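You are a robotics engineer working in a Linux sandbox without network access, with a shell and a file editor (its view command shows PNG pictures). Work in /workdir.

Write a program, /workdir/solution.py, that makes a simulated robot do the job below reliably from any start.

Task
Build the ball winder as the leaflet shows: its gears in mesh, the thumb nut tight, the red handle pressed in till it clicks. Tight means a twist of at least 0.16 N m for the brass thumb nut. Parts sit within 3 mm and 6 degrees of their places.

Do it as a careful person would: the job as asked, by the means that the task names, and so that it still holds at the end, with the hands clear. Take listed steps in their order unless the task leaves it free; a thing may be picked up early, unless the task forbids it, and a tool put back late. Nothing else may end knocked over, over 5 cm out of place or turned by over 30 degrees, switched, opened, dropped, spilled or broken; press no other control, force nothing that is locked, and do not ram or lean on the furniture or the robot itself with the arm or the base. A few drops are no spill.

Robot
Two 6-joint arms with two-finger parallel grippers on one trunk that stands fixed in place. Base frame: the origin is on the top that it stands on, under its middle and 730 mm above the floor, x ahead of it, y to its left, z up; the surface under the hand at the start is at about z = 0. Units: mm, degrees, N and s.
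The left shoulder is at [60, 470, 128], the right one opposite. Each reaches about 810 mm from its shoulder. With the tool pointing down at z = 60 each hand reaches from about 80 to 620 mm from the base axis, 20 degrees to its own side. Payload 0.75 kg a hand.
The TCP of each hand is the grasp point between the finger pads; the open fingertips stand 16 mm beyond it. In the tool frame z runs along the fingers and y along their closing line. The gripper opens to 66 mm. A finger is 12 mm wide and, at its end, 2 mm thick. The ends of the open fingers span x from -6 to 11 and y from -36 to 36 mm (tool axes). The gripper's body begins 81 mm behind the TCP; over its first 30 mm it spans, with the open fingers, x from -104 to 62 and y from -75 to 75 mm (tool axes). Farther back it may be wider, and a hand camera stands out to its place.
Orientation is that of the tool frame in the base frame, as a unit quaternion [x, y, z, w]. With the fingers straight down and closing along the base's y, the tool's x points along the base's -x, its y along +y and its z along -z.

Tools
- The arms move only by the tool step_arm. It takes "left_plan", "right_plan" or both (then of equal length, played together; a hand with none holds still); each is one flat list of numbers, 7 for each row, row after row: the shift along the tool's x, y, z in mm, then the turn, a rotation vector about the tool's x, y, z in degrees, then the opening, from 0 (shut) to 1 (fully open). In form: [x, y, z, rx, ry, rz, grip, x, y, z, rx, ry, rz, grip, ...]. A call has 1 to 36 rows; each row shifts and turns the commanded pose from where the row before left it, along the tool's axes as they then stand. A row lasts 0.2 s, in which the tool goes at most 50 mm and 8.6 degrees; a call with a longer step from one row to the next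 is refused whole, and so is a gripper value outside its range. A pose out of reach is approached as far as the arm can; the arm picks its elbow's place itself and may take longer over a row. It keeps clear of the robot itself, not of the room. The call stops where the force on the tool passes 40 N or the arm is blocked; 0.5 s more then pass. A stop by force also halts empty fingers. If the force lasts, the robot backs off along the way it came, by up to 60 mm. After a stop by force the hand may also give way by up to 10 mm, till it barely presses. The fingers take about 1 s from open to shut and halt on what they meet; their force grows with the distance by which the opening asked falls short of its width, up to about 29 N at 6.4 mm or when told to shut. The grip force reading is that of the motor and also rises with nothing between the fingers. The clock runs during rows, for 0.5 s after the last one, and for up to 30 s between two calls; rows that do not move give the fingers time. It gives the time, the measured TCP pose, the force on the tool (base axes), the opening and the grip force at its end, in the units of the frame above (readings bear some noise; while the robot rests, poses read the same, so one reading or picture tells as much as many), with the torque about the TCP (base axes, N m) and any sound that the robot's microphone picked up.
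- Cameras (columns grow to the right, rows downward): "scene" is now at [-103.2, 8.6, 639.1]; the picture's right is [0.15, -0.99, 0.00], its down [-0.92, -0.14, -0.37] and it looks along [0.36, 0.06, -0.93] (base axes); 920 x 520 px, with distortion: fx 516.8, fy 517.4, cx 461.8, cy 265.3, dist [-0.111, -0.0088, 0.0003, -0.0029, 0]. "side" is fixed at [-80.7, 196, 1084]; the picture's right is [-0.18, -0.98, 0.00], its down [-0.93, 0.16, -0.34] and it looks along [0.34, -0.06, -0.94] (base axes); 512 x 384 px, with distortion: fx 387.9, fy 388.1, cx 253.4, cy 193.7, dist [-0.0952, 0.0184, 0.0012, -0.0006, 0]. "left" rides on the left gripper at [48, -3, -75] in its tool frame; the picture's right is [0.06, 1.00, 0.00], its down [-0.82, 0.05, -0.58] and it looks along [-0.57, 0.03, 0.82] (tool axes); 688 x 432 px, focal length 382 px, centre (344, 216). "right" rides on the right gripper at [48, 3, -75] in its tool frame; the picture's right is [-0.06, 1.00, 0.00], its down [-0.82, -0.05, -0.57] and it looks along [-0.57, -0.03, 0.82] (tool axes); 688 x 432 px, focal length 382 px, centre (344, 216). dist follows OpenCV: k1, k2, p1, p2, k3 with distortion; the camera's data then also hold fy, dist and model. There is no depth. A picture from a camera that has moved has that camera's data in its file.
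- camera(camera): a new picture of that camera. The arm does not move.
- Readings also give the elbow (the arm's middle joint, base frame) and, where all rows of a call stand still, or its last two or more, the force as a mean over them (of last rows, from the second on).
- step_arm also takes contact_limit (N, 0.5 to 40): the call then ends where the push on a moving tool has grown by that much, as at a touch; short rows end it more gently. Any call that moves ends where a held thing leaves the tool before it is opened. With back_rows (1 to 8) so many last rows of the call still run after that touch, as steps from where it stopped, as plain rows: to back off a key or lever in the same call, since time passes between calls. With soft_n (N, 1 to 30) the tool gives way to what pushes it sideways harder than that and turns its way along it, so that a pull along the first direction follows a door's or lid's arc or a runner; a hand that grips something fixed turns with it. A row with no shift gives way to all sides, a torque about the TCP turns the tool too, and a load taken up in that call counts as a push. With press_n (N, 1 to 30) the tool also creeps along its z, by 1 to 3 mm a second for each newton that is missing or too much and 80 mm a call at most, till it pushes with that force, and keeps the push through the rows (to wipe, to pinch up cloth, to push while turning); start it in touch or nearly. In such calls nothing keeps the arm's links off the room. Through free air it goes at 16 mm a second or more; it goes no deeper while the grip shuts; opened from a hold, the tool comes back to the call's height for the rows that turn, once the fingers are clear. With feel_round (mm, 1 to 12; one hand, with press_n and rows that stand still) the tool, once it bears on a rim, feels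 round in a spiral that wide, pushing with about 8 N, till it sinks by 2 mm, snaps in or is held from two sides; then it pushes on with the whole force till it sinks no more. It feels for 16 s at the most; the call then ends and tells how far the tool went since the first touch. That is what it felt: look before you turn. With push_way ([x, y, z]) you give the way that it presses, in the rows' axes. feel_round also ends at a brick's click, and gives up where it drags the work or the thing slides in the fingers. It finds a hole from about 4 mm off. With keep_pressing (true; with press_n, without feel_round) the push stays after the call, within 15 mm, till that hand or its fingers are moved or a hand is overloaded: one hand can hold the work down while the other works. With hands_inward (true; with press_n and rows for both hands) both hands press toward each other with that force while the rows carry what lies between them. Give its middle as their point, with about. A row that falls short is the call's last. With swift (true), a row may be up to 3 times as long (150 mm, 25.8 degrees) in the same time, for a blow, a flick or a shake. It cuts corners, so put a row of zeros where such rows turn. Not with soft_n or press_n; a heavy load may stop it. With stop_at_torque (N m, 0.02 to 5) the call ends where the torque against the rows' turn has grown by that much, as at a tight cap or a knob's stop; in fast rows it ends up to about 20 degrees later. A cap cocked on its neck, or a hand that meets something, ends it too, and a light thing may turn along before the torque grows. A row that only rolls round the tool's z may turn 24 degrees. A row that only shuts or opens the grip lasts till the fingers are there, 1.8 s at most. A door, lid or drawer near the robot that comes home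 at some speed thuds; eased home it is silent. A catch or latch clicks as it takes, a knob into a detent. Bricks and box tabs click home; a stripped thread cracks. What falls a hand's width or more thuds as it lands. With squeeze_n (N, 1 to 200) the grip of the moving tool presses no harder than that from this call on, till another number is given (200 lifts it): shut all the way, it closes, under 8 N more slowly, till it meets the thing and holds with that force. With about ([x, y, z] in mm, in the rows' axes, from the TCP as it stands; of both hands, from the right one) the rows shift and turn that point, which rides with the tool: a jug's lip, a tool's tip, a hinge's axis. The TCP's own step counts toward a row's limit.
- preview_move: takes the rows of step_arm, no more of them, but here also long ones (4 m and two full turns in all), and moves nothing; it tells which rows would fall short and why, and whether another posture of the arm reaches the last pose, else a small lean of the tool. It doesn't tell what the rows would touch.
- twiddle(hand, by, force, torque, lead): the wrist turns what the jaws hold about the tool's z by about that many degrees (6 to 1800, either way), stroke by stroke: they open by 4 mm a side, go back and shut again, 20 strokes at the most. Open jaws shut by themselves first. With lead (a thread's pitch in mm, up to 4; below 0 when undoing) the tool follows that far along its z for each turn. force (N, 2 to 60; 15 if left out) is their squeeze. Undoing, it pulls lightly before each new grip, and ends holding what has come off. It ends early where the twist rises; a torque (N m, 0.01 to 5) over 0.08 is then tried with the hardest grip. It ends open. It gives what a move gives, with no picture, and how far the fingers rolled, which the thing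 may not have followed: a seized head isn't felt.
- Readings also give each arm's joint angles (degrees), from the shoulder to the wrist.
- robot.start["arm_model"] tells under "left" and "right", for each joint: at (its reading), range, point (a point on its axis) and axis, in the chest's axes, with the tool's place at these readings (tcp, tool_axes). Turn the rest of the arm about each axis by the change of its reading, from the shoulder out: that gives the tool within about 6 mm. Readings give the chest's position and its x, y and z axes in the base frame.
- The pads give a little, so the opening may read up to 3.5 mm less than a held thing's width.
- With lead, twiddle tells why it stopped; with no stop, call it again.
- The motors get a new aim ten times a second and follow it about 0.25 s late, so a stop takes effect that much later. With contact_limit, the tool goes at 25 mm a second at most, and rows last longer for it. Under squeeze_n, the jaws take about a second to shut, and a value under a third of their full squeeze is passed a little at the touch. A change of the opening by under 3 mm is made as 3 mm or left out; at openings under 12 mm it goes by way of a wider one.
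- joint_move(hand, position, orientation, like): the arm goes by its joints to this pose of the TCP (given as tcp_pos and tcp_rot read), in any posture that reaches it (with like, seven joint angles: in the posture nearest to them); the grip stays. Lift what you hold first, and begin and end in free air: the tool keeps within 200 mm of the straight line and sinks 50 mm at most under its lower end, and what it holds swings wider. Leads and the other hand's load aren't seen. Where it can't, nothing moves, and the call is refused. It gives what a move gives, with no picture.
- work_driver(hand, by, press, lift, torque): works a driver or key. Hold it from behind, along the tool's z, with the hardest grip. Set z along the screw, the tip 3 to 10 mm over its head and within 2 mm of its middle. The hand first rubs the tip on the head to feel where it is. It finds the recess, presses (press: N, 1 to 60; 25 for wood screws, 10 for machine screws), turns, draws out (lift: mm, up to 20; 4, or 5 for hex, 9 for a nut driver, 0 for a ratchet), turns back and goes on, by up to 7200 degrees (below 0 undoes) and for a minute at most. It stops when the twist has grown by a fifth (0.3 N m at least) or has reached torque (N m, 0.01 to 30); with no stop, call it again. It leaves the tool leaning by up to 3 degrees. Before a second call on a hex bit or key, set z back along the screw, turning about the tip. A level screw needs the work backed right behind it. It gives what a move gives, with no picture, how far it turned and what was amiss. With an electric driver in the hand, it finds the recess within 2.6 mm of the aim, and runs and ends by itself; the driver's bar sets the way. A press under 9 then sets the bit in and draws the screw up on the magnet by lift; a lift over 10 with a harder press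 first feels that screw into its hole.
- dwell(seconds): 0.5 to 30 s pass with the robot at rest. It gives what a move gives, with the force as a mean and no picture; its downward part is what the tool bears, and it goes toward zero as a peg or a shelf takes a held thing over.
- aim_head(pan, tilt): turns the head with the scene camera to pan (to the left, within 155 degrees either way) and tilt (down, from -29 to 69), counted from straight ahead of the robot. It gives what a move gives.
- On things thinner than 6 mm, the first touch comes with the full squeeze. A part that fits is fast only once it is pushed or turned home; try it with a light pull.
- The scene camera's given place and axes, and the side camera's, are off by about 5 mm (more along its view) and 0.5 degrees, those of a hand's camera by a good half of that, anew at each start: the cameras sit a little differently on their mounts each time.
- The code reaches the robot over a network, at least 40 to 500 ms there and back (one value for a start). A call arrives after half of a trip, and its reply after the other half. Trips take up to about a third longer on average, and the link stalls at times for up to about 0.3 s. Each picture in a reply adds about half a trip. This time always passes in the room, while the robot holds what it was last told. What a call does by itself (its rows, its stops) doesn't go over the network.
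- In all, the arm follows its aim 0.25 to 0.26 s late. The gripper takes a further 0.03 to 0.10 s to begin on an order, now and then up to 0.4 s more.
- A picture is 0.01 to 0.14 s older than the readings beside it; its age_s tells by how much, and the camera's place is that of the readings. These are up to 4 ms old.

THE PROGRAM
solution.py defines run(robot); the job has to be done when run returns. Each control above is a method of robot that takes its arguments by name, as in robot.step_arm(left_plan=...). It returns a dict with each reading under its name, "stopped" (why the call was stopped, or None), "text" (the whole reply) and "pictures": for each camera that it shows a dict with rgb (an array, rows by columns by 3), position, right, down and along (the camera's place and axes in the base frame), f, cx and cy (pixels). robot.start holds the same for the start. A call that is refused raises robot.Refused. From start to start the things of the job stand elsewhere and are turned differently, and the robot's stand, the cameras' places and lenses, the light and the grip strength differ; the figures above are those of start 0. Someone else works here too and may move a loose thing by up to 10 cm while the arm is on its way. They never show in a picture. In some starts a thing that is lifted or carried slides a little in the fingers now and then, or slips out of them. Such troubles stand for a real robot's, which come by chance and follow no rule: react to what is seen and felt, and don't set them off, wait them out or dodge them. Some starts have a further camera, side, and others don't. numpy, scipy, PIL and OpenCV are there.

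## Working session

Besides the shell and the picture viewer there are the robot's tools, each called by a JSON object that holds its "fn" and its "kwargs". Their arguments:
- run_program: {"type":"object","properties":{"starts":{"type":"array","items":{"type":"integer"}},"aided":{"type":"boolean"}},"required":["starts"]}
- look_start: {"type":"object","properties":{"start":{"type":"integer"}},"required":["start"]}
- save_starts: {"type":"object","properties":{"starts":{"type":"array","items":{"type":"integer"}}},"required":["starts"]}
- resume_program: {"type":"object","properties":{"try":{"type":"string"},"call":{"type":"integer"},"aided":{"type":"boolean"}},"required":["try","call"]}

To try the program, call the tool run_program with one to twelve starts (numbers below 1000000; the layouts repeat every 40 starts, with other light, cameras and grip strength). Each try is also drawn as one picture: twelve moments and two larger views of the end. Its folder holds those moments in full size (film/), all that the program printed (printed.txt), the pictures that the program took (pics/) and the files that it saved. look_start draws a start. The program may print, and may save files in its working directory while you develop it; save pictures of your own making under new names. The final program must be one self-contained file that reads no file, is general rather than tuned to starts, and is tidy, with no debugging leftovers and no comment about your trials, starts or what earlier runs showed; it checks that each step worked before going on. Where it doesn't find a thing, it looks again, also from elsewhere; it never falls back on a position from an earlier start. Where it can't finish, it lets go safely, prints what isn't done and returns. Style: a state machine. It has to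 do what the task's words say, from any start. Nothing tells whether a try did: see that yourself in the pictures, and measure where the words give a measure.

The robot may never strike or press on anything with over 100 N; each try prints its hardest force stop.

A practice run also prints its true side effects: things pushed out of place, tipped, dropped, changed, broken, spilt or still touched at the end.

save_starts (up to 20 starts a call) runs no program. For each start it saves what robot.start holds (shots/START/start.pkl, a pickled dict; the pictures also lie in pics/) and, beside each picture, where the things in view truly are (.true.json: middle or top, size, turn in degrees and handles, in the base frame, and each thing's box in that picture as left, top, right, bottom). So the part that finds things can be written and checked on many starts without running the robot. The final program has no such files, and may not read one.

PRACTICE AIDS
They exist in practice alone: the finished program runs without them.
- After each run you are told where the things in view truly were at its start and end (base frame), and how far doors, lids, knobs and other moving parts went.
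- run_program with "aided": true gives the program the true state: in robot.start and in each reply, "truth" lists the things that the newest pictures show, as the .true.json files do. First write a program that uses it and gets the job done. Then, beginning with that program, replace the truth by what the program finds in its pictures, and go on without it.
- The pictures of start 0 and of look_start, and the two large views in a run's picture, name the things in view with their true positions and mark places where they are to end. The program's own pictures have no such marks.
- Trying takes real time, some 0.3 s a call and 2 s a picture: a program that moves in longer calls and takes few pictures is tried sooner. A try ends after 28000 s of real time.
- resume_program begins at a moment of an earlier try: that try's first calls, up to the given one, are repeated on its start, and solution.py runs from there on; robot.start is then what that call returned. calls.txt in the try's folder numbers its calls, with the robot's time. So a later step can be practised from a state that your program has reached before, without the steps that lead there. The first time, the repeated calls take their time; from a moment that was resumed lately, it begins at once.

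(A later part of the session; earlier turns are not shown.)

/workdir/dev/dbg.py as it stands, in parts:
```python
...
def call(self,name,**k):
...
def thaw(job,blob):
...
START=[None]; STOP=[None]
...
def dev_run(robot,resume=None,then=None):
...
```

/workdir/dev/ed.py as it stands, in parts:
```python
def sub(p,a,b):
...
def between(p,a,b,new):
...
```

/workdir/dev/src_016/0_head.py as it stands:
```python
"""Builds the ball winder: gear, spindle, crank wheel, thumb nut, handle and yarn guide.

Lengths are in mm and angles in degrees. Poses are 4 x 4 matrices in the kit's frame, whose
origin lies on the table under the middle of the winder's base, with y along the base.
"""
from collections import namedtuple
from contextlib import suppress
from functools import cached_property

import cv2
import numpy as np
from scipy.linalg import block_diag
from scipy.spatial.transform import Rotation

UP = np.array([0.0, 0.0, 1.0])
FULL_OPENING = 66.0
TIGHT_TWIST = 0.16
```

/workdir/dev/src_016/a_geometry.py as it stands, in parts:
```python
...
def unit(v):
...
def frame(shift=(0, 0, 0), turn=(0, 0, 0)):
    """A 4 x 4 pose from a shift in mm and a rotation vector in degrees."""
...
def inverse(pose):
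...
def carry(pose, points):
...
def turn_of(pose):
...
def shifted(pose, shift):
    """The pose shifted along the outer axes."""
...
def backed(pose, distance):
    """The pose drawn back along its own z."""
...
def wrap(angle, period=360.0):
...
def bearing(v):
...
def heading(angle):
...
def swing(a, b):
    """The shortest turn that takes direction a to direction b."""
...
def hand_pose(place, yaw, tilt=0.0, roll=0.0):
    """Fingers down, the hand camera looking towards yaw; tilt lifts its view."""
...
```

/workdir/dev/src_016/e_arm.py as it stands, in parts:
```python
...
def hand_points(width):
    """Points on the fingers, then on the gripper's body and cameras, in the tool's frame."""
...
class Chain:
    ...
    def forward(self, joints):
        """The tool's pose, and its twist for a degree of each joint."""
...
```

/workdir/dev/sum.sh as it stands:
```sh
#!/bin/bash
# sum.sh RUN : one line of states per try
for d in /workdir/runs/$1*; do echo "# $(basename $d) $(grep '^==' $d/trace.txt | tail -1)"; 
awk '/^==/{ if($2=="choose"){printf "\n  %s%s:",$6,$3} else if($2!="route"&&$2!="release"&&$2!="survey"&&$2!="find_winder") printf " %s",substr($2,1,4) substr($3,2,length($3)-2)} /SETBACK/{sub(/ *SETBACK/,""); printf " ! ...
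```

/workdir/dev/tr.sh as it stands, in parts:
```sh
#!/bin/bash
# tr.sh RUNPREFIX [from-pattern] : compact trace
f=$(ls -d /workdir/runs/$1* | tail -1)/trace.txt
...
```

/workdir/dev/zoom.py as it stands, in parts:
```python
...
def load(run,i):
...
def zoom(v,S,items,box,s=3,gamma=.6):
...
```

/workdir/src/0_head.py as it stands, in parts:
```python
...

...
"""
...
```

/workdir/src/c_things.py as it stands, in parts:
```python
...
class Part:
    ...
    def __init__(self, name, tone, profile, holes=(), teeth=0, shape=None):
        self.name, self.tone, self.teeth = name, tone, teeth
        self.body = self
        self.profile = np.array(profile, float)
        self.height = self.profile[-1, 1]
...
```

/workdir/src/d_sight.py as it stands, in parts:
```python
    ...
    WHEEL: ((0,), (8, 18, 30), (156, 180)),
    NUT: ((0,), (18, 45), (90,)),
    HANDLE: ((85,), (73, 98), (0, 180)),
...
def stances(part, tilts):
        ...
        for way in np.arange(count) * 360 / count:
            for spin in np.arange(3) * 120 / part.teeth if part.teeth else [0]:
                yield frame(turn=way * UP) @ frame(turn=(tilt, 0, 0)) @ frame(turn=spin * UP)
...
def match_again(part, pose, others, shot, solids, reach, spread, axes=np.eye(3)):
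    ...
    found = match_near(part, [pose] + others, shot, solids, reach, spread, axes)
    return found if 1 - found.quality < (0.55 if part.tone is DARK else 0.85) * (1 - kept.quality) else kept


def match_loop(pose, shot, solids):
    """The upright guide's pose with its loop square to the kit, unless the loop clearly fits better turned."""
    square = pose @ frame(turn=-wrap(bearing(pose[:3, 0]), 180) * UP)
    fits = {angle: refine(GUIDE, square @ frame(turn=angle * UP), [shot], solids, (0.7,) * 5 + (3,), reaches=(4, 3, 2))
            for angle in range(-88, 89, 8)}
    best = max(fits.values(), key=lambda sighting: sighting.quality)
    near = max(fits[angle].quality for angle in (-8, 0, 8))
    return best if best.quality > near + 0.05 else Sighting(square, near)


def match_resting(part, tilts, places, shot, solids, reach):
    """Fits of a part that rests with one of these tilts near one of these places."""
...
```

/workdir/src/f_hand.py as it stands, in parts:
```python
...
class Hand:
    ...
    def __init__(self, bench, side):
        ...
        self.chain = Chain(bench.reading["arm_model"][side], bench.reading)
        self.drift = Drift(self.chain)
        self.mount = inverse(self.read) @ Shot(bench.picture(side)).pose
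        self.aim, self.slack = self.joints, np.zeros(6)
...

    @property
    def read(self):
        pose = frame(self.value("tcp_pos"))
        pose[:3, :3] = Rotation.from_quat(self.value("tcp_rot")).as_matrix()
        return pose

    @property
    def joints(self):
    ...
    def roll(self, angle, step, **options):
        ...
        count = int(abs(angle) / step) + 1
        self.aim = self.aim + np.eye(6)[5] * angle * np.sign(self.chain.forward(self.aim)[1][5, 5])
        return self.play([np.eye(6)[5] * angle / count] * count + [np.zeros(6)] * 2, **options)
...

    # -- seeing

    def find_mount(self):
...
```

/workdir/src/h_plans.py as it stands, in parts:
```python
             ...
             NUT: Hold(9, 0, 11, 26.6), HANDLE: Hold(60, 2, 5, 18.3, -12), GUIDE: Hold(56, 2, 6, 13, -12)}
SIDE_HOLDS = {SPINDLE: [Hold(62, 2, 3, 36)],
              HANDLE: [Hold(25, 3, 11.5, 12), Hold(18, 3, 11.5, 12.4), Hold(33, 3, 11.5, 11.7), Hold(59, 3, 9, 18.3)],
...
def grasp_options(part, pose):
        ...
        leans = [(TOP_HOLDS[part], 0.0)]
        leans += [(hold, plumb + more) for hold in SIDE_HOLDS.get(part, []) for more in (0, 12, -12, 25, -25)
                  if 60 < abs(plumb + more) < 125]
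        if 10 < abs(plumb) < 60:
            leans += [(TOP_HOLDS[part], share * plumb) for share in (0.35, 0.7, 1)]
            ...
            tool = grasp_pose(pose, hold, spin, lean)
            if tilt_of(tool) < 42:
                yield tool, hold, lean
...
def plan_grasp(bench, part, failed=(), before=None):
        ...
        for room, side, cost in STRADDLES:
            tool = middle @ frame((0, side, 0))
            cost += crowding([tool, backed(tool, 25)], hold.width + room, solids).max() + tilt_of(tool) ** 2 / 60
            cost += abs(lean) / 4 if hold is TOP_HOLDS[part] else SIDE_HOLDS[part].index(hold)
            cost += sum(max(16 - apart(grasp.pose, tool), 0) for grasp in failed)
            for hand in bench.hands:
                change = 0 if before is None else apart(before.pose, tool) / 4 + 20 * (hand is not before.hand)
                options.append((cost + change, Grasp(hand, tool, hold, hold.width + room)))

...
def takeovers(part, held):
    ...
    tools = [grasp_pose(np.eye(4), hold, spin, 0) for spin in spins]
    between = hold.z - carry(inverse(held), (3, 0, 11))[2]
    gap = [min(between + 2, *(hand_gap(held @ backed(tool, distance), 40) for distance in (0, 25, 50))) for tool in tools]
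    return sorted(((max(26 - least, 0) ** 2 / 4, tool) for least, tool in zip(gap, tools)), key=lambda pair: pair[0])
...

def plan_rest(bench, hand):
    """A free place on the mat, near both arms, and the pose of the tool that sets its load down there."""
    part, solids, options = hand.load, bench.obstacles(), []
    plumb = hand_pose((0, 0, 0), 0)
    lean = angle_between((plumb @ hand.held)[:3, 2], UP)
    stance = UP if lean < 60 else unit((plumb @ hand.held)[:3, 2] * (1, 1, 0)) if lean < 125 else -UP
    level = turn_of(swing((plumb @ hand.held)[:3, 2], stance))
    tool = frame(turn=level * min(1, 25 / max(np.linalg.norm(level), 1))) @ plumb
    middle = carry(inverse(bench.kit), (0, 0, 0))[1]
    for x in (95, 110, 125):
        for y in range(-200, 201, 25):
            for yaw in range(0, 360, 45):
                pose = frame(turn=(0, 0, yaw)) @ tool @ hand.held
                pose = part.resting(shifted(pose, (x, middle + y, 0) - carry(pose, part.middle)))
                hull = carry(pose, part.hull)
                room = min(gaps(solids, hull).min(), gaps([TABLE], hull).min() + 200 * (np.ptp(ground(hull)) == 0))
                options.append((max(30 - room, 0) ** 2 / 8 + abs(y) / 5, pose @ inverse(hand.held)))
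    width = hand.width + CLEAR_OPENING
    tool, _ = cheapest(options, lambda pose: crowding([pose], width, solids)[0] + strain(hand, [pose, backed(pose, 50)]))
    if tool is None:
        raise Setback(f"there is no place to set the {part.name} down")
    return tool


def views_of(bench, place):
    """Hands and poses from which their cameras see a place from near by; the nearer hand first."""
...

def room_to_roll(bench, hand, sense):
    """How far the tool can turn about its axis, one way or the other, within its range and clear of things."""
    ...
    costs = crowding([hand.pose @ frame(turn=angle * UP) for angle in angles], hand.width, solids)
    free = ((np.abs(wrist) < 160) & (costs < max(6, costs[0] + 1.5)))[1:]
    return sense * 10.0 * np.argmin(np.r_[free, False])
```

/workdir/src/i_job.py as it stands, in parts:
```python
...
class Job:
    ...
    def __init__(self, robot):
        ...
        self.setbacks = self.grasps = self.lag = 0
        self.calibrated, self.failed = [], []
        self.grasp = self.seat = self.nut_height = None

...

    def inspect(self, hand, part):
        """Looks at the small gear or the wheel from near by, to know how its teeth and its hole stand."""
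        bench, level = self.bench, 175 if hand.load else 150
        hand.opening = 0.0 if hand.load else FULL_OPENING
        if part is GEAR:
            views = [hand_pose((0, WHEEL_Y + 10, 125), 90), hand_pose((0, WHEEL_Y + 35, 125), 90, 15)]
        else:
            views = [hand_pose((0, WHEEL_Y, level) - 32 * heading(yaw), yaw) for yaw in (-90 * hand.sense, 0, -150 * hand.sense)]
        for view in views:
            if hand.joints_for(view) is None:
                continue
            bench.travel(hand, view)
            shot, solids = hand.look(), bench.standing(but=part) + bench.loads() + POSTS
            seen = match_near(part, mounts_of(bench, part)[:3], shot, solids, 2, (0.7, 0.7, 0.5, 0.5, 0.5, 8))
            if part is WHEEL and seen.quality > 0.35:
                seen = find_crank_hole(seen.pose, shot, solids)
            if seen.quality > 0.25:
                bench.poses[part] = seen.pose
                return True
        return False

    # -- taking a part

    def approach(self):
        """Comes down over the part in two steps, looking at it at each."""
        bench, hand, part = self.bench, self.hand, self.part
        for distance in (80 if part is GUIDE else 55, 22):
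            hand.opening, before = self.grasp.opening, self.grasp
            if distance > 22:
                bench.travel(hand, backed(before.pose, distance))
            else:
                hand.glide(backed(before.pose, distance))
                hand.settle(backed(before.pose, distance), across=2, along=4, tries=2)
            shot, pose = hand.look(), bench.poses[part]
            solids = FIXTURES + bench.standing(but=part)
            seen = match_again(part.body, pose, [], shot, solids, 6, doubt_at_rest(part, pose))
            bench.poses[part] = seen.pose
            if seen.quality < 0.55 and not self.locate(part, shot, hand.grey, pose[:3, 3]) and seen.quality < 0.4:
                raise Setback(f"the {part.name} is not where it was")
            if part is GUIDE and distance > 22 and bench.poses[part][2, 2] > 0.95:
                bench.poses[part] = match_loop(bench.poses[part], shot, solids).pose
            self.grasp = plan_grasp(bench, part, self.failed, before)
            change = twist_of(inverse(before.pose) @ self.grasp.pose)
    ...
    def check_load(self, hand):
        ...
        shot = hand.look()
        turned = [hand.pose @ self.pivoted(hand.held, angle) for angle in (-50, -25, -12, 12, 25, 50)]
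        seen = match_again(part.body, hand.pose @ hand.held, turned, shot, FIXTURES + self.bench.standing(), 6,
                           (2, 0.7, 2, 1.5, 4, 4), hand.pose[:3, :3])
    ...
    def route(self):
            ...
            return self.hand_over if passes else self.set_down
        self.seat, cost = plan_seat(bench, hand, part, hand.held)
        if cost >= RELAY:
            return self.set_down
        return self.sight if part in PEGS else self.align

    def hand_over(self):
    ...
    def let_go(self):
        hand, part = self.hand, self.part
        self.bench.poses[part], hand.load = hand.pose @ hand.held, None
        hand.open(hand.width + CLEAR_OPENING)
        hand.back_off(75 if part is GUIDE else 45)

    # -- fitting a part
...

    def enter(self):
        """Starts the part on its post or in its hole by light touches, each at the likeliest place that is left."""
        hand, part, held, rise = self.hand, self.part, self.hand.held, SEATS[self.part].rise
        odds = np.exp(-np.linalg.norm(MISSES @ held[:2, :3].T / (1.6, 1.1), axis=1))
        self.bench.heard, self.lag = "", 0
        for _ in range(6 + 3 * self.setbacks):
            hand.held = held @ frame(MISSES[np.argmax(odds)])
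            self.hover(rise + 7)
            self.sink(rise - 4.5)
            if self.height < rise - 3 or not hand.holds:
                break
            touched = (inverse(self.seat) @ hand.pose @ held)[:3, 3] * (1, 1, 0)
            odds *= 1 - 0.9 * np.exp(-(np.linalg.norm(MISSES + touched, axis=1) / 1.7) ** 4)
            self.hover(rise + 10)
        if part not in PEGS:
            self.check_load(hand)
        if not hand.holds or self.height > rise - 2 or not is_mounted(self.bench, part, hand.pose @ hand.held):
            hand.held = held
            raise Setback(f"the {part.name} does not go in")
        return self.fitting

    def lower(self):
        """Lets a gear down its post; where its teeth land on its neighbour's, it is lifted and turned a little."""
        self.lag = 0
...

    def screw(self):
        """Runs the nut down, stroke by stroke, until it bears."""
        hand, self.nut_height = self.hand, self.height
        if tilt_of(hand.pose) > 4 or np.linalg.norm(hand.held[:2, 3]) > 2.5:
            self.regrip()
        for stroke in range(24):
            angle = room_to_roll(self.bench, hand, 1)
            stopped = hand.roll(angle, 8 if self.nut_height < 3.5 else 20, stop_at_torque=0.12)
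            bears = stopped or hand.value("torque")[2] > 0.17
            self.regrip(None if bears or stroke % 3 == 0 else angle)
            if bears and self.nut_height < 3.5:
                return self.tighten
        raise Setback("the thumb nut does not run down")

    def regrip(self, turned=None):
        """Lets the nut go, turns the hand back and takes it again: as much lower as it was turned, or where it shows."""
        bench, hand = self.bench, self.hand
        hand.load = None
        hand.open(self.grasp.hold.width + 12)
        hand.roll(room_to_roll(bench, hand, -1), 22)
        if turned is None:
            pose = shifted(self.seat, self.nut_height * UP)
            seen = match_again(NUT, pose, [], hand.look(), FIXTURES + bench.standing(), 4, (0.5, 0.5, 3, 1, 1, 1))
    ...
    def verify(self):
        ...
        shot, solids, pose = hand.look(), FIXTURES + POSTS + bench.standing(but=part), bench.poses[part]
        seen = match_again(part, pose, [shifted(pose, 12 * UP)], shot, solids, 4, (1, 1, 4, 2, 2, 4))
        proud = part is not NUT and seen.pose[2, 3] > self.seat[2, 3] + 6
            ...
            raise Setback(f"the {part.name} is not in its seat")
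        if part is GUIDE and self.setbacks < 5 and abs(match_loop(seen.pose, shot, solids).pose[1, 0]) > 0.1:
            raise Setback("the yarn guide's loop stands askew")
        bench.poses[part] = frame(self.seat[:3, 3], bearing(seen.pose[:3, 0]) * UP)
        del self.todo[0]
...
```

View /workdir/view/a.png

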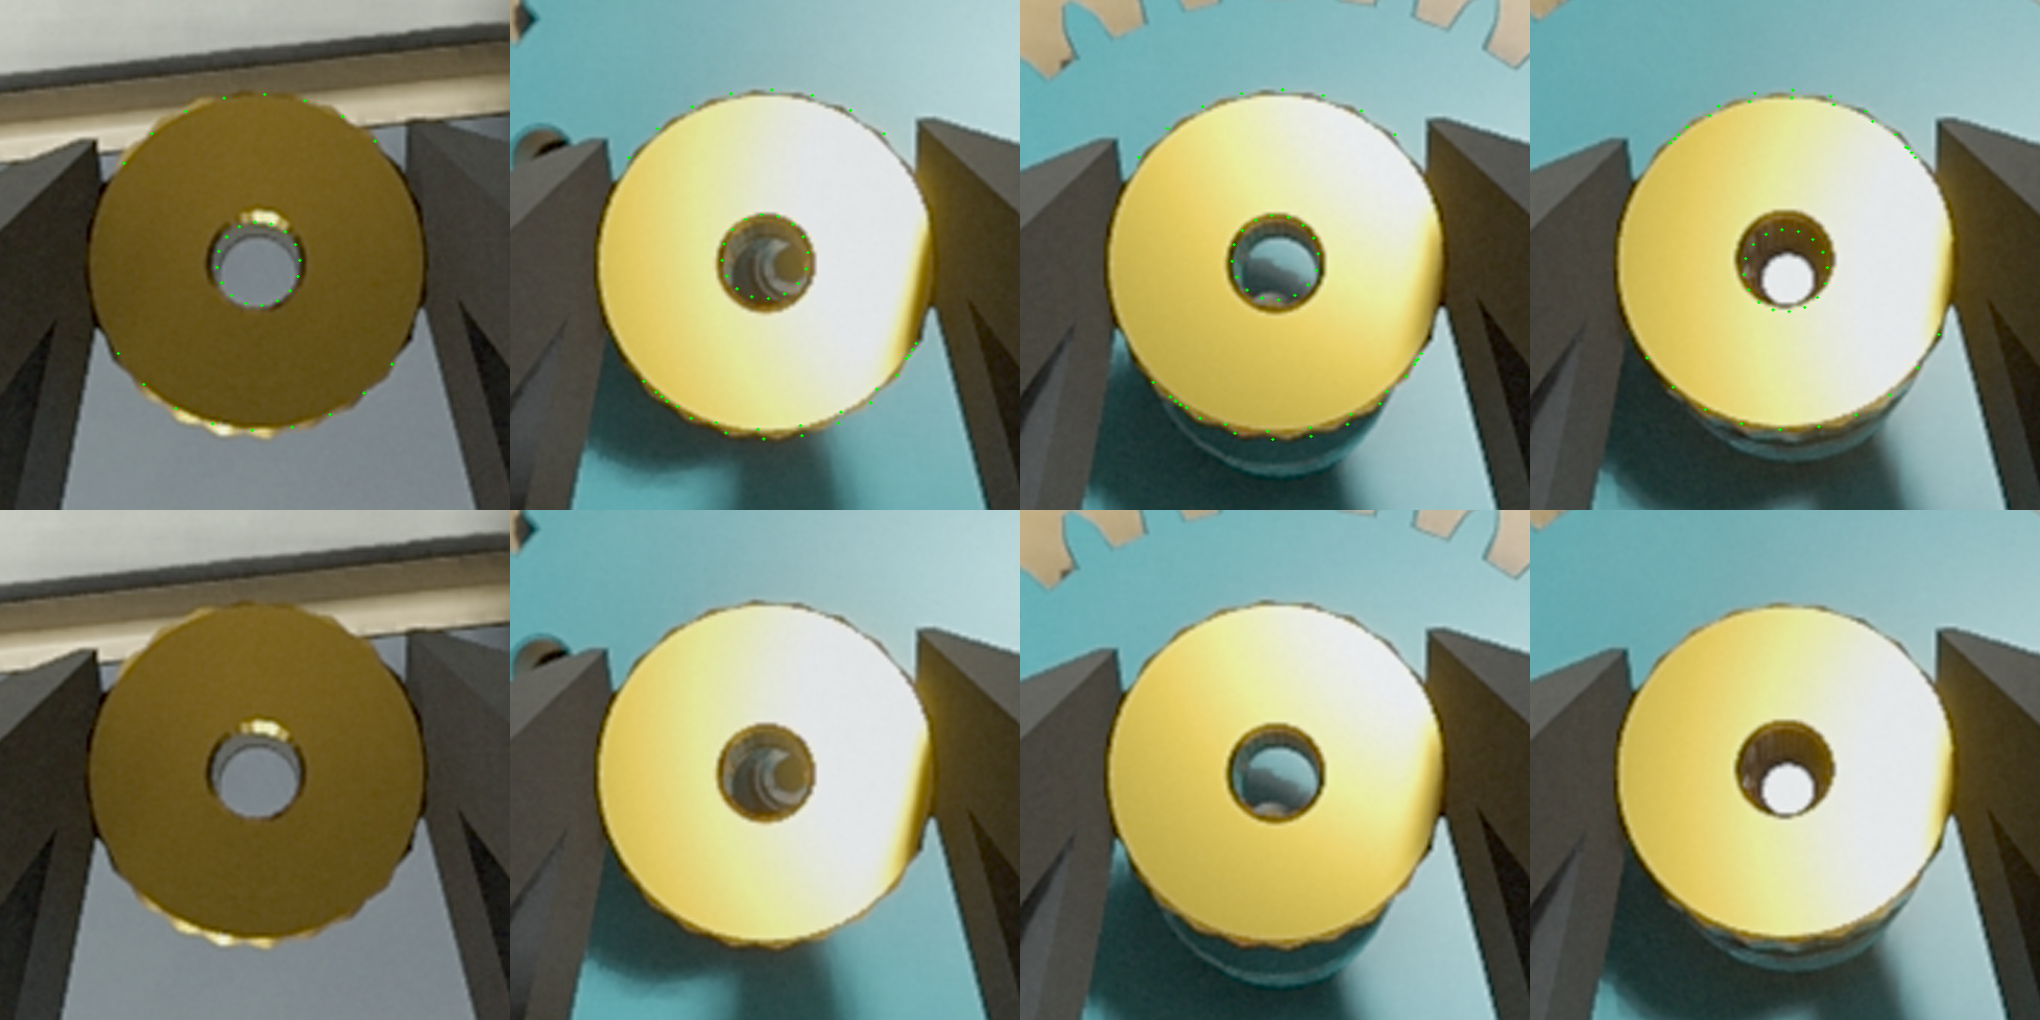

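```bash
cd /workdir && rm -rf dev/src_019 && cp -r src dev/src_019 && cat > /tmp/e.py <<'EOF'
exec(open('/workdir/dev/ed.py').read())
# --- sight
sub('src/d_sight.py',"    return found if 1 - found.quality < (0.55 if part.tone is DARK else 0.85) * (1 - kept.quality) else kept",
"    faint = part.tone in (DARK, WARM)\n    return found if 1 - found.quality < (0.55 if faint else 0.85) * (1 - kept.quality) else kept")
between('src/d_sight.py','def match_loop(','def match_resting(','''def match_loop(pose, shot, solids):
    """The upright guide's pose, turned about its axis to where its loop shows."""
    fits = [refine(GUIDE, pose @ frame(turn=angle * UP), [shot], solids, (0.7,) * 5 + (3,), reaches=(6, 4, 3, 2))
            for angle in range(-90, 90, 5)]
    return max(fits, key=lambda sighting: sighting.quality)


''')
sub('src/d_sight.py',"    NUT: ((0,), (18, 45), (90,)),","    NUT: ((0,), (18, 45), (90, 180)),")
# --- plans
sub('src/h_plans.py',"SIDE_HOLDS = {SPINDLE: [Hold(62, 2, 3, 36)],",
"SIDE_HOLDS = {GEAR: [Hold(6, 3, 12.5, 54)], NUT: [Hold(8, 3, 13, 26.6)], WHEEL: [],\n              SPINDLE: [Hold(62, 2, 3, 36), Hold(6, 3, 11.5, 37)],")
sub('src/h_plans.py','''        leans += [(hold, plumb + more) for hold in SIDE_HOLDS.get(part, []) for more in (0, 12, -12, 25, -25)
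                  if 60 < abs(plumb + more) < 125]
''','''        leans += [(hold, wrap(plumb + more)) for hold in SIDE_HOLDS[part] for more in (0, 12, -12, 25, -25, 36, -36, 44, -44)
                  if 50 < abs(wrap(plumb + more)) < (180 if hold.z < 10 else 125)]
''')
sub('src/h_plans.py',"            if tilt_of(tool) < 42:","            if tilt_of(tool) < 45:")
sub('src/h_plans.py','''            tool = middle @ frame((0, side, 0))
            cost += crowding([tool, backed(tool, 25)], hold.width + room, solids).max() + tilt_of(tool) ** 2 / 60
            cost += abs(lean) / 4 if hold is TOP_HOLDS[part] else SIDE_HOLDS[part].index(hold)
''','''            tool, opening = middle @ frame((0, side, 0)), min(hold.width + room, FULL_OPENING)
            cost += crowding([tool, backed(tool, 25)], opening, solids).max() + tilt_of(tool) ** 2 / 60
            cost += abs(lean) / 4 if hold is TOP_HOLDS[part] else SIDE_HOLDS[part].index(hold) + 2 * max(abs(lean) - 125, 0)
''')
sub('src/h_plans.py',"Grasp(hand, tool, hold, hold.width + room)))","Grasp(hand, tool, hold, opening)))")
sub('src/h_plans.py','''    between = hold.z - carry(inverse(held), (3, 0, 11))[2]
''','''    between = hold.z - carry(inverse(held), (3, 0, 11))[2] if part.height > 50 else -np.inf
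''')
between('src/h_plans.py','def plan_rest(','def views_of(','''def plan_rest(bench, hand):
    """The tool's pose that sets its load down on a free place of the mat, turned towards standing or lying."""
    part, solids, options = hand.load, bench.obstacles(), []
    plumb = hand_pose((0, 0, 0), 0)
    axis = (plumb @ hand.held)[:3, 2]
    needed = turn_of(swing(axis, UP if axis[2] > 0.5 or part.height < 50 else axis * (1, 1, 0)))
    middle = carry(inverse(bench.kit), (0, 0, 0))[1]
    for tilt in np.unique(np.minimum((20, 30, 37, 45), np.linalg.norm(needed))):
        tool = frame(turn=tilt * unit(needed)) @ plumb
        for x, y, yaw in product((95, 110, 125), range(-200, 201, 25), range(0, 360, 45)):
            pose = frame(turn=yaw * UP) @ tool @ hand.held
            pose = part.resting(shifted(pose, (x, middle + y, 0) - carry(pose, part.middle)))
            hull = carry(pose, part.hull)
            room = min(gaps(solids, hull).min(), gaps([TABLE], hull).min() + 200 * (np.ptp(ground(hull)) == 0))
            options.append((max(30 - room, 0) ** 2 / 8 + abs(y) / 5 - 2 * tilt, pose @ inverse(hand.held)))
    width = hand.width + CLEAR_OPENING
    tool, _ = cheapest(options, lambda pose: crowding([pose], width, solids)[0] + strain(hand, [pose, backed(pose, 50)]))
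    if tool is None:
        raise Setback(f"there is no place to set the {part.name} down")
    return tool


''')
sub('src/0_head.py',"from functools import cached_property\n","from functools import cached_property\nfrom itertools import product\n")
sub('src/h_plans.py',"    free = ((np.abs(wrist) < 160) & (costs < max(6, costs[0] + 1.5)))[1:]","    free = ((np.abs(wrist) < 160) & (costs < max(15, costs[0] + 3)))[1:]")
EOF
python3 /tmp/e.py; cat > /tmp/a.py <<'EOF'
exec(open('/workdir/dev/base.py').read())
for run in sorted(glob.glob('/workdir/runs/01[678]*')):
    P=pickle.load(open(run+'/log.pkl','rb'))['pics']; K=P[-1]['kit']
    post=carry(K,(0,WHEEL_Y,0)); print(os.path.basename(run),K[:2,3].round(),bearing(K[:3,0]).__round__(1),np.linalg.norm(post[:2]-(-5,0)).round())
EOF
python3 /tmp/a.py
```

```text
016_start1 [143.  27.] 0.2 155.0
016_start2 [154.  25.] -0.4 166.0
016_start3 [143.  19.] 0.2 159.0
016_start4 [139.  29.] 0.5 152.0
017_start10 [141. -24.] -0.1 176.0
017_start2 [154.  27.] -0.4 166.0
017_start3 [143.  17.] 0.2 159.0
017_start6 [145.  21.] -1.1 158.0
018_start15 [139.  14.] -0.6 155.0
018_start17 [157.  25.] -0.7 169.0
018_start18 [148.  29.] -0.9 159.0
018_start22 [149. -20.] 0.2 181.0
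018_start32 [146.  32.] -0.2 157.0
018_start7 [147.  19.] -0.3 161.0
```

```bash
cd /workdir && sed -n 1,25p dev/t_plan.py; cat > dev/off.py <<'EOF'
import sys,os; _a=sys.argv; sys.argv=sys.argv[:1]
exec(open('/workdir/dev/zoom.py').read()); sys.argv=_a
os.makedirs('/tmp/off',exist_ok=True); os.chdir('/tmp/off')
exec(open('/workdir/dev/dbg.py').read())
def revive(run,call,name,at=None):
    """The job as it stood when a state began, with the readings of call `at`."""
    d=pickle.load(open(glob.glob(f'/workdir/runs/{run}*/log.pkl')[0],'rb')); blob=d['check'][(call,name)]
    START[0]=pickle.loads(blob)['start']
    class R:
        start=START[0]; Refused=RuntimeError
        def camera(s,camera): return dict(pictures={camera:START[0]['pictures'][camera]})
    job=Job(R()); thaw(job,blob)
    job.bench.reading=[r for n,k,r,c in d['log'] if c<=(at or call)][-1]
    return job
EOF
cat > /tmp/a.py <<'EOF'
exec(open('/workdir/dev/off.py').read())
job=revive('018_start32',146,'screw',171); b=job.bench; h=job.hand
print(h.joints,bearing(-h.pose[:3,0]))
for a in range(0,-120,-10):
    T=h.pose@frame(turn=a*UP); pts=carry(T,np.vstack(hand_points(38)))
    sol=[s for s in b.obstacles() if gaps([s], carry(h.pose, [20 * UP]))[0] > 15]
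    g=[gaps([s],pts).min() for s in sol]; k=np.argmin(g)
    print(a,crowding([T],38,sol).round(1),np.round(g[k],1),sol[k].pose[:3,3].round(),sol[k].half)
EOF
python3 /tmp/a.py
```

```text
exec(open('/workdir/dev/base.py').read())
class R:
    Refused=Exception
    def __init__(s,i): s.start=start(i)
    def camera(s,camera): return dict(pictures={camera:s.start['pictures'][camera]})
for i in eval(sys.argv[1]):
    b=Bench(R(i)); S=Shot(b.picture('scene')); b.kit=find_kit(S); S=b.overview(*b.reading['head pan, tilt']); grey=mat_grey(S,FIXTURES)
    row=f'{i:2d}'; t=time.time()
    for p in PARTS:
        s=find_part(p,S,grey,FIXTURES+b.standing(),None,[GUIDE_STAND]*(p is GUIDE)); b.poses[p]=s.pose; row+=f' {s.quality:.2f}'
    row+=f' g{np.linalg.norm(s.pose[:3,3]-GUIDE_STAND[:3,3]):.0f}'; b.poses[GUIDE]=GUIDE_STAND
    for p in PARTS:
        try: g=plan_grasp(b,p)
        except Setback as e: row+=f' | {e}'; continue
        held=inverse(g.pose)@b.poses[p]; c=crowding([g.pose],g.opening,b.obstacles(but=p))[0]; del b.poses[p]
        row+=f' |{g.hand.side[0]} t{tilt_of(g.pose):.0f} c{c:.0f}'+(' narrow' if g.opening-g.hold.width<15 else '')
        g.hand.load,g.hand.held,hand=p,held,g.hand
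        if g.hold is not TOP_HOLDS[p]:
            row+=f' z{g.hold.z}'
            if seat_costs(b,p)[b.other(hand)]>=40 or takeovers(p,held)[0][0]>=30: row+=' RELAY'; plan_rest(b,hand); hand=None
            else: tool,g2=plan_meeting(b,hand); row+=f' meet{tilt_of(tool):.0f}/{tilt_of(g2.pose):.0f}'; held=inverse(g2.pose)@tool@held; hand=g2.hand
        if hand:
            seat,cost=plan_seat(b,hand,p,held); row+=f' s{cost:.0f}'
            if cost>=40: row+=' RELAY'; plan_rest(b,g.hand)
        g.hand.load=None; b.poses[p]=frame(seat_of(b,p),(0,0,180*(p is WHEEL)))
[  79.17   37.12   60.31    2.73   84.44 -157.39] 124.60185237172148
0 [0.] 27.1 [  0. -75.  44.] [55.1 55.1  6. ]
-10 [0.] 22.0 [-152.  -31.  350.] [ 38.  38. 350.]
-20 [7.] 12.5 [-152.  -31.  350.] [ 38.  38. 350.]
-30 [7.6] 12.2 [-152.  -31.  350.] [ 38.  38. 350.]
-40 [4.1] 14.3 [-152.  -31.  350.] [ 38.  38. 350.]
-50 [8.9] 11.6 [-152.  -31.  350.] [ 38.  38. 350.]
-60 [5.3] 13.5 [-152.  -31.  350.] [ 38.  38. 350.]
-70 [0.] 24.2 [-152.  -31.  350.] [ 38.  38. 350.]
-80 [0.] 27.1 [  0. -75.  44.] [55.1 55.1  6. ]
-90 [0.] 27.1 [  0. -75.  44.] [55.1 55.1  6. ]
-100 [0.] 27.1 [  0. -75.  44.] [55.1 55.1  6. ]
-110 [0.] 27.1 [  0. -75.  44.] [55.1 55.1  6. ]
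```

```bash
cd /workdir && cat > /tmp/e.py <<'EOF'
exec(open('/workdir/dev/ed.py').read())
between('src/h_plans.py','def room_to_roll(',None,'''def roll_range(bench, hand):
    """The least and the most that the tool can be rolled, within the wrist's range and clear of things."""
    solids = [solid for solid in bench.obstacles() if gaps([solid], carry(hand.pose, [20 * UP]))[0] > 15]
    ends = []
    for sense in (-1, 1):
        angles = sense * np.arange(0, 330, 10)
        costs = crowding([hand.pose @ frame(turn=angle * UP) for angle in angles], hand.width + 12, solids)
        free = ((np.abs(hand.rolled + angles) < 160) & (costs < max(6, costs[0] + 3)))[1:]
        ends.append(hand.rolled + angles[np.argmin(np.r_[free, False])])
    return ends
''')
sub('src/f_hand.py','''    @property
    def shoulder(self):''','''    @property
    def rolled(self):
        """The wrist's last angle, clockwise as the tool looks."""
        return self.joints[5] * self.clockwise

    @property
    def shoulder(self):''')
sub('src/f_hand.py',"        self.drift = Drift(self.chain)\n","        self.drift, self.clockwise = Drift(self.chain), np.sign(self.chain.forward(self.joints)[1][5, 5])\n")
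sub('src/f_hand.py',"self.aim + np.eye(6)[5] * angle * np.sign(self.chain.forward(self.aim)[1][5, 5])","self.aim + np.eye(6)[5] * angle * self.clockwise")
J='src/i_job.py'
sub(J,'''        self.calibrated, self.failed = [], []
        self.grasp = self.seat = self.nut_height = None''','''        self.calibrated, self.failed, self.touches = [], [], []
        self.grasp = self.seat = self.nut_height = self.stroke = None''')
between(J,'    def inspect(','    # -- taking a part','''    def inspect(self, hand, part):
        """Looks at a fitted part from near by, to know how its teeth, its hole or its loop stand."""
        bench, level = self.bench, 175 if hand.load else 150
        if part is GEAR:
            views = [hand_pose((0, WHEEL_Y + 10, 125), 90), hand_pose((0, WHEEL_Y + 35, 125), 90, 15)]
        elif part is WHEEL:
            views = [hand_pose((0, WHEEL_Y, level) - 32 * heading(yaw), yaw) for yaw in (-90 * hand.sense, 0, -150 * hand.sense)]
        else:
            views = [hand_pose((0, GUIDE_Y, 125) + 18 * heading(yaw), yaw, -15) for yaw in (0, 90)]
        if part is not GUIDE and not hand.load:
            hand.opening = FULL_OPENING
        for view in views:
            if hand.joints_for(view) is None:
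                continue
            bench.travel(hand, view)
            shot, solids, mounts = hand.look(), bench.standing(but=part) + bench.loads() + POSTS, mounts_of(bench, part)
            if part is GUIDE:
                seen = match_loop(mounts[0], shot, solids + FIXTURES)
            else:
                seen = match_near(part, mounts[:3], shot, solids, 2, (0.7, 0.7, 0.5, 0.5, 0.5, 8))
            if part is WHEEL and seen.quality > 0.35:
                seen = find_crank_hole(seen.pose, shot, solids)
            if seen.quality > 0.25:
                bench.poses[part] = seen.pose
                return True
        return False

''')
between(J,'    def approach(','            self.grasp = plan_grasp(bench, part, self.failed, before)','''    def approach(self):
        """Comes down over the part in two steps, looking at it at each."""
        bench, hand, part = self.bench, self.hand, self.part
        for distance in (55, 22):
            hand.opening, before = self.grasp.opening, self.grasp
            if distance > 22:
                bench.travel(hand, backed(before.pose, distance))
            else:
                hand.glide(backed(before.pose, distance))
                hand.settle(backed(before.pose, distance), across=2, along=4, tries=2)
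            shot, pose = hand.look(), bench.poses[part]
            seen = match_again(part.body, pose, [], shot, FIXTURES + bench.standing(but=part), 6, doubt_at_rest(part, pose))
            bench.poses[part] = seen.pose
            found = seen.quality > 0.55 or self.locate(part, shot, hand.grey, pose[:3, 3], max(seen.quality, 0.4))
            if not found and seen.quality < 0.4:
                raise Setback(f"the {part.name} is not where it was")
''')
sub(J,'''        turned = [hand.pose @ self.pivoted(hand.held, angle) for angle in (-50, -25, -12, 12, 25, 50)]
        seen = match_again(part.body, hand.pose @ hand.held, turned, shot,''','''        pivots = [self.pivoted(hand.held, angle) for angle in (0, -50, -25, -12, 12, 25, 50)]
        turned = [hand.pose @ held @ frame(turn=spin * UP) for held in pivots for spin in part.spins][1:]
        seen = match_again(part.body, hand.pose @ hand.held, turned, shot,''')
sub('src/c_things.py',"        self.body = self\n","        self.body, self.spins = self, (0, 120 / teeth, -120 / teeth) if teeth else (0,)\n")
sub('src/d_sight.py',"            for spin in np.arange(3) * 120 / part.teeth if part.teeth else [0]:","            for spin in part.spins:")
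sub(J,'''        self.seat, cost = plan_seat(bench, hand, part, hand.held)
        if cost >= RELAY:
            return self.set_down
        return self.sight if part in PEGS else self.align
''','''        self.seat, cost = plan_seat(bench, hand, part, hand.held)
        self.touches = []
        return self.aiming if cost < RELAY else self.set_down
''')
sub(J,'''        self.bench.poses[part], hand.load = hand.pose @ hand.held, None
        hand.open(hand.width + CLEAR_OPENING)
        hand.back_off(75 if part is GUIDE else 45)
''','''        self.bench.poses[part], hand.load = hand.pose @ hand.held, None
        hand.release(CLEAR_OPENING)
        hand.back_off(45)
''')
sub('src/f_hand.py','''    # -- seeing
''','''    def release(self, room):
        """Eases the grip, so that the part is not flicked, then opens this much wider than it."""
        width = self.width
        shares = np.clip(width + np.array([-2, -2, 1, 1, 4, 4, room, room]), 0, FULL_OPENING) / FULL_OPENING
        self.opening = float(shares[-1] * FULL_OPENING)
        self.bench.call("step_arm", **{f"{self.side}_plan": [v for share in shares for v in [0.0] * 6 + [float(share)]]})

    # -- seeing
''')
sub(J,'''    @property
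    def fitting(self):''','''    @property
    def aiming(self):
        return self.sight if self.part in PEGS else self.align

    @property
    def fitting(self):''')
between(J,'    def enter(','    def lower(','''    def enter(self):
        """Starts the part on its post or in its hole by a light touch, at the likeliest place that is left."""
        hand, part, held, rise = self.hand, self.part, self.hand.held, SEATS[self.part].rise
        odds = np.exp(-np.linalg.norm(MISSES @ held[:2, :3].T / (1.6, 1.1), axis=1))
        for touch in self.touches:
            odds *= 1 - 0.8 * np.exp(-(np.linalg.norm(MISSES + touch, axis=1) / 1.7) ** 4)
        hand.held = held @ frame(MISSES[np.argmax(odds)])
        self.bench.heard, self.lag = "", 0
        self.hover(rise + 7)
        self.sink(rise - 4.5)
        if self.height > rise - 3 and hand.holds:
            self.touches.append((inverse(self.seat) @ hand.pose @ held)[:3, 3] * (1, 1, 0))
            self.hover(rise + 10)
            hand.held = held
            if len(self.touches) < 6 + 2 * self.setbacks:
                return self.aiming
        elif part not in PEGS:
            self.check_load(hand)
        if not hand.holds or self.height > rise - 2 or not is_mounted(self.bench, part, hand.pose @ hand.held):
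            raise Setback(f"the {part.name} does not go in")
        return self.fitting

''')
between(J,'    def screw(','        if turned is None:','''    def screw(self):
        """Runs the nut down, stroke by stroke, until it bears."""
        hand, self.nut_height = self.hand, self.height
        if tilt_of(hand.pose) > 4 or np.linalg.norm(hand.held[:2, 3]) > 2.5:
            self.regrip(hand.rolled)
        self.stroke = roll_range(self.bench, hand)
        for count in range(20):
            angle = self.stroke[1] - hand.rolled
            stopped = hand.roll(angle, 8 if self.nut_height < 3.5 else 20, stop_at_torque=0.12)
            bears = stopped or hand.value("torque")[2] > 0.17
            self.regrip(self.stroke[0], None if bears or count % 2 == 0 else angle)
            if bears and self.nut_height < 3.5:
                return self.tighten
        raise Setback("the thumb nut does not run down")

    def regrip(self, rolled, turned=None):
        """Lets the nut go, rolls the hand back and takes it again: as much lower as it was turned, or where it shows."""
        bench, hand = self.bench, self.hand
        hand.load = None
        hand.open(self.grasp.hold.width + 12)
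        hand.roll(rolled - hand.rolled, 22)
''')
sub(J,"            self.regrip()\n        if best","            self.regrip(self.stroke[0])\n        if best")
sub(J,'''        if part is GUIDE and self.setbacks < 5 and abs(match_loop(seen.pose, shot, solids).pose[1, 0]) > 0.1:
            raise Setback("the yarn guide's loop stands askew")
''','''        if part is GUIDE and self.grasps < 8 and self.inspect(hand, GUIDE):
            if abs(wrap(bearing(bench.poses[GUIDE][:3, 0]), 180)) > 3.5:
                return self.choose
''')
sub(J,"        seen = match_again(part, pose, [shifted(pose, 12 * UP)]","        seen = match_again(part.body, pose, [shifted(pose, 12 * UP)]")
EOF
python3 /tmp/e.py; python3 dev/t_plan.py "[0,7,10,15,18,22]"
```

```text
 0 0.75 0.65 0.82 0.93 0.91 0.97 g1 |r t0 c0 s2 |l t0 c0 s0 |r t0 c0 s0 |r t0 c0 s0 |l t12 c0 z33 meet44/42 s6 |l t12 c0 s23 8s
 7 0.71 0.67 0.73 0.87 0.79 0.99 g1 |l t0 c0 s0 |l t0 c0 s0 |r t0 c0 s0 |r t0 c0 s0 |l t12 c6 narrow z18 meet51/53 s5 |l t12 c0 s22 8s
10 0.79 0.74 0.82 0.44 0.90 0.81 g0 |l t0 c0 s1 |l t0 c0 s2 |r t0 c0 s0 |l t0 c1 sinf RELAY |r t0 c10 z33 meet38/53 s9 |l t12 c0 s23 7s
15 0.65 0.68 0.73 0.46 0.85 0.91 g1 |l t0 c0 s0 |l t0 c0 s0 |r t8 c0 s0 |r t0 c0 z8 RELAY |l t29 c11 z18 meet30/42 s6 |l t12 c0 s22 13s
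18 0.58 0.69 0.81 0.87 0.76 0.94 g0 |r t0 c0 s8 |l t0 c0 s0 |r t0 c0 s0 |r t0 c0 s0 |l t12 c5 z59 RELAY |l t12 c0 s22 10s
22 0.70 0.75 0.72 0.68 0.90 1.00 g1 |l t0 c0 s1 |l t0 c0 s2 |r t0 c0 s0 |l t8 c2 s13 |l t12 c13 z33 meet46/55 s4 |l t12 c0 s22 7s
```

```bash
cd /workdir && cat > solution.py <<'EOF'
exec(open('/workdir/dev/base.py').read()); exec(open('/workdir/dev/dbg.py').read())
_pr=plan_rest; N=[0]
def plan_rest(bench,hand):
    N[0]+=1
    if N[0]>1: return _pr(bench,hand)
    held=hand.held; hand.held=held@frame((0,0,17.8),(180,0,0))
    try: return shifted(_pr(bench,hand),2*UP)
    finally: hand.held=held
def then(job):
    job.setbacks=1; job.grasps=1
    STOP[0]=lambda j,name: j.part is not NUT
    job.run(job.choose)
def run(robot): dev_run(robot,('018_start22',214,'choose'),then)
EOF
```

```text
(no output)
```

{"fn": "resume_program", "kwargs": {"try": "018_start22", "call": 214}}

```text
start 22: the program ran to its end; ended at 649 s after 149 calls; force stops 0; side effects: none; picture: runs/021_start22/film.png
truly, at the start (base frame, mm): small gear middle [287.0, 69.0, 20.0], turned 160.0 degrees; yarn spindle middle [98.0, 234.0, 67.0], turned 32.0 degrees; crank wheel middle [295.0, -110.0, 24.0], turned 94.0 degrees; yarn guide middle [250.0, 220.0, 63.0], turned -90.0 degrees; brass thumb nut middle [315.0, 161.0, 9.0], turned -87.0 degrees; crank handle middle [211.0, 240.0, 17.0], turned 131.0 degrees; red jumper middle [466.0, -157.0, 24.0], its own corners (two of the hem, then the upper outer ends) [[479.0, -61.0, 5.0], [554.0, -243.0, 3.0], [491.0, -200.0, 8.0], [411.0, -162.0, 3.0]], the middle of its top edge [532.0, -133.0, 1.0], 20% lying open; winder project board middle [190.0, -30.0, 14.0], turned -90.0 degrees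; ball winder leaflet middle [487.0, 186.0, 133.0], turned -90.0 degrees; ball winder base middle [145.0, -25.0, 49.0], turned -90.0 degrees
truly, at the end (base frame, mm): small gear middle [146.0, -22.0, 50.0], turned -111.0 degrees; yarn spindle middle [145.0, 20.0, 96.0], turned -39.0 degrees; crank wheel middle [146.0, -100.0, 54.0], turned 83.0 degrees; yarn guide middle [250.0, 220.0, 63.0], turned -90.0 degrees; brass thumb nut middle [146.0, -100.0, 77.0], turned -43.0 degrees; crank handle middle [210.0, 240.0, 17.0], turned 131.0 degrees; ball winder base middle [146.0, -25.0, 49.0], turned -90.0 degrees; winder project board middle [190.0, -30.0, 14.0], turned -90.0 degrees; red jumper middle [466.0, -157.0, 24.0], its own corners (two of the hem, then the upper outer ends) [[479.0, -61.0, 5.0], [554.0, -243.0, 3.0], [491.0, -200.0, 8.0], [411.0, -162.0, 3.0]], the middle of its top edge [532.0, -133.0, 1.0], 20% lying open; ball winder leaflet middle [488.0, 186.0, 133.0], turned -90.0 degrees
Setback: the thumb nut is not where it was.
Setback: the thumb nut does not show on its post.
```

```bash
cd /workdir && dev/sum.sh 021; dev/tr.sh 021 . 130 | grep -v "roll\|settle" | head -80
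```

```text
# 021_start22 == verify [358] t=636.3 real=873 thumb nut right

  thumb[214]: appr214~~ take218~ set_223 sear229
  thumb[231]: appr232 !! the thumb nut is not where it was!! reco234 sear238
  thumb[240]: appr240 take244 alig249 ente253 scre259 !! the thumb nut does not show on its post!! reco299 sear304
  thumb[306]: appr306 take310 scre313 tigh319 veri358
== choose [214] t=330.9 real=403 thumb nut left
== approach [214] t=330.9 real=405 thumb nut left
 [216] pic 0 l LOOSE d=0.0/0.0 at [194.5 92.2 77.1] w 46.9
 thumb nut q0.72 [181.2 77.5 11.5] tilt 90.0 yaw -147.0
 [218] pic 1 l LOOSE d=0.0/0.0 at [186.5 85.6 46.8] w 46.9
 thumb nut q0.66 [180.8 77. 11.5] tilt 89.9 yaw -147.1
== take [218] t=340.5 real=415 thumb nut left
 [223] pic 2 l LOOSE d=0.0/0.0 at [180.3 84.5 51.8] w 25.9
 thumb nut q0.84 [181.6 76.9 39.6] tilt 87.3 yaw -147.3
== route [223] t=347.4 real=421 thumb nut left
== set_down [223] t=347.4 real=421 thumb nut left
== survey [227] t=360.5 real=436 thumb nut left
 [229] pic 3 overview True [-0.2 0.4 -0. ]
 find_part thumb nut q0.87 [123. 28.8 9. ] tilt 0.0 yaw 0.0
 find_part handle q0.84 [34. 247.9 15.5] tilt 86.2 yaw 117.7
 find_part yarn guide q0.95 [105.5 244.6 10.8] tilt 0.6 yaw -1.0
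== search [229] t=367.4 real=442 thumb nut left
 [231] pic 4 l d=0.1/0.1 at [108.1 24.9 122.4] w 66.0
 find_part thumb nut q0.65 [123.6 29.1 8.6] tilt 0.1 yaw 0.0
== choose [231] t=372.2 real=446 thumb nut left
== approach [232] t=377.1 real=449 thumb nut right
 [234] pic 5 r d=0.3/0.1 at [114.7 32.6 73.8] w 46.6
 thumb nut q0.02 [122.9 29.2 8.6] tilt 0.1 yaw 0.0
 find_part thumb nut q0.11 [129.7 35.2 8.9] tilt 0.0 yaw 0.0
 SETBACK the thumb nut is not where it was
== recover [234] t=381.6 real=454 thumb nut right
== survey [236] t=384.8 real=456 thumb nut right
 [238] pic 6 overview True [-0.1 0.4 0. ]
 find_part thumb nut q0.75 [102.5 -24.7 8.9] tilt 0.0 yaw 0.0
 find_part handle q0.81 [34.1 247.8 15.5] tilt 86.4 yaw 117.9
 find_part yarn guide q0.98 [105.6 244.4 10.7] tilt 0.7 yaw -1.5
== search [238] t=389.3 real=460 thumb nut right
 [240] pic 7 r d=0.8/0.1 at [93.2 -28.8 121.4] w 65.5
 find_part thumb nut q0.61 [103.8 -25.8 8.9] tilt 0.0 yaw 0.0
== choose [240] t=393.6 real=464 thumb nut right
== approach [240] t=393.6 real=465 thumb nut right
 [242] pic 8 r d=0.2/0.0 at [103.6 -25.2 84.3] w 46.6
 thumb nut q0.66 [103.7 -25.6 8.8] tilt 0.0 yaw 0.0
 [244] pic 9 r d=0.4/0.1 at [104. -25.2 49.7] w 46.6
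 thumb nut q0.52 [103.3 -25.4 8.7] tilt 0.1 yaw 0.0
 find_part thumb nut q0.56 [103.4 -25.2 8. ] tilt 0.1 yaw 0.1
== take [244] t=397.4 real=469 thumb nut right
 [249] pic 10 r d=0.1/0.0 at [101.5 -27.6 55.4] w 25.9
 thumb nut q0.60 [101.6 -27.5 36.1] tilt 1.3 yaw 0.0
== route [249] t=403.4 real=477 thumb nut right
== align [249] t=403.4 real=477 thumb nut right
 [251] pic 11 r d=0.0/0.0 at [-0.2 -73.9 122.9] w 25.9
 thumb nut q0.57 [1. -73.1 102.6] tilt 1.1 yaw -19.9
 [253] pic 12 r d=0.1/0.0 at [-1.3 -76.8 115.4] w 25.9
 thumb nut q0.66 [0.2 -75.4 94.9] tilt 0.2 yaw -20.1
== enter [253] t=408.4 real=484 thumb nut right
 [254] glide to [0. -74.6 89. ] miss [-0. 0.1 -0.4] [0.2 0.1 0.1] F [0.0, -0.2, 3.6]
 [255] glide to [0. -74.6 85.6] miss [-0.4 -0.7 -1.4] [-0. 0.1 0. ] F [0.9, 2.1, 4.9]
 [256] glide to [0. -74.6 81.2] miss [-0.6 -1. -0.2] [-0. 0.1 0.1] F [-0.4, 3.0, 5.3]
 [257] glide to [0. -74.6 78.1] miss [-0.2 0.3 -0.6] [0.1 0. 0. ] F [0.1, 3.4, 5.0]
 [258] glide to [0. -74.6 74.5] miss [-0.4 -0.2 -1.7] [-0.3 0.1 0.1] F [-1.2, 2.0, 3.7]
 [259] pic 13 r d=0.2/0.0 at [-1.8 -75.9 93.2] w 25.9
 thumb nut q0.73 [-0.2 -74.6 72.2] tilt 0.8 yaw -19.9
== screw [259] t=415.3 real=492 thumb nut right
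 [263] pic 14 r d=1.6/0.4 at [-0.6 -76.3 91.3] w 39.0
 thumb nut q0.62 [-0.3 -74.3 72. ] tilt 0.2 yaw -20.0
 [275] pic 15 r d=0.2/0.1 at [-0.1 -74.2 91.6] w 38.2
 thumb nut q0.63 [-0.2 -74.3 70.2] tilt 0.2 yaw -20.0
 [286] pic 16 r d=0.2/0.1 at [-0.1 -74. 91.2] w 38.9
 thumb nut q0.60 [0.1 -74.1 69. ] tilt 0.1 yaw -20.0
 [299] pic 17 r d=0.1/0.1 at [-0.6 -75. 87.6] w 38.5
 thumb nut q0.21 [-0.1 -74.5 70.2] tilt 0.1 yaw -20.0
 SETBACK the thumb nut does not show on its post
== recover [299] t=539.3 real=714 thumb nut right
== survey [301] t=542.3 real=716 thumb nut right
 [304] pic 18 overview True [0.1 0.1 0. ]
 find_part thumb nut q0.72 [1.2 -74.8 71.6] tilt 0.0 yaw 0.0
 find_part handle q0.85 [27.3 242.8 30.3] tilt 89.2 yaw 118.0
 find_part yarn guide q0.96 [105.4 244.9 10.8] tilt 0.6 yaw -1.6
== search [304] t=552.6 real=724 thumb nut right
 [306] pic 19 r d=1.0/0.2 at [4. -78.9 125. ] w 65.5
 find_part thumb nut q0.48 [1.5 -75.7 70.9] tilt 0.3 yaw 0.0
== choose [306] t=560.6 real=730 thumb nut right
== approach [306] t=560.6 real=730 thumb nut right
 [308] pic 20 r d=0.4/0.2 at [0.3 -75. 146.4] w 46.6
```

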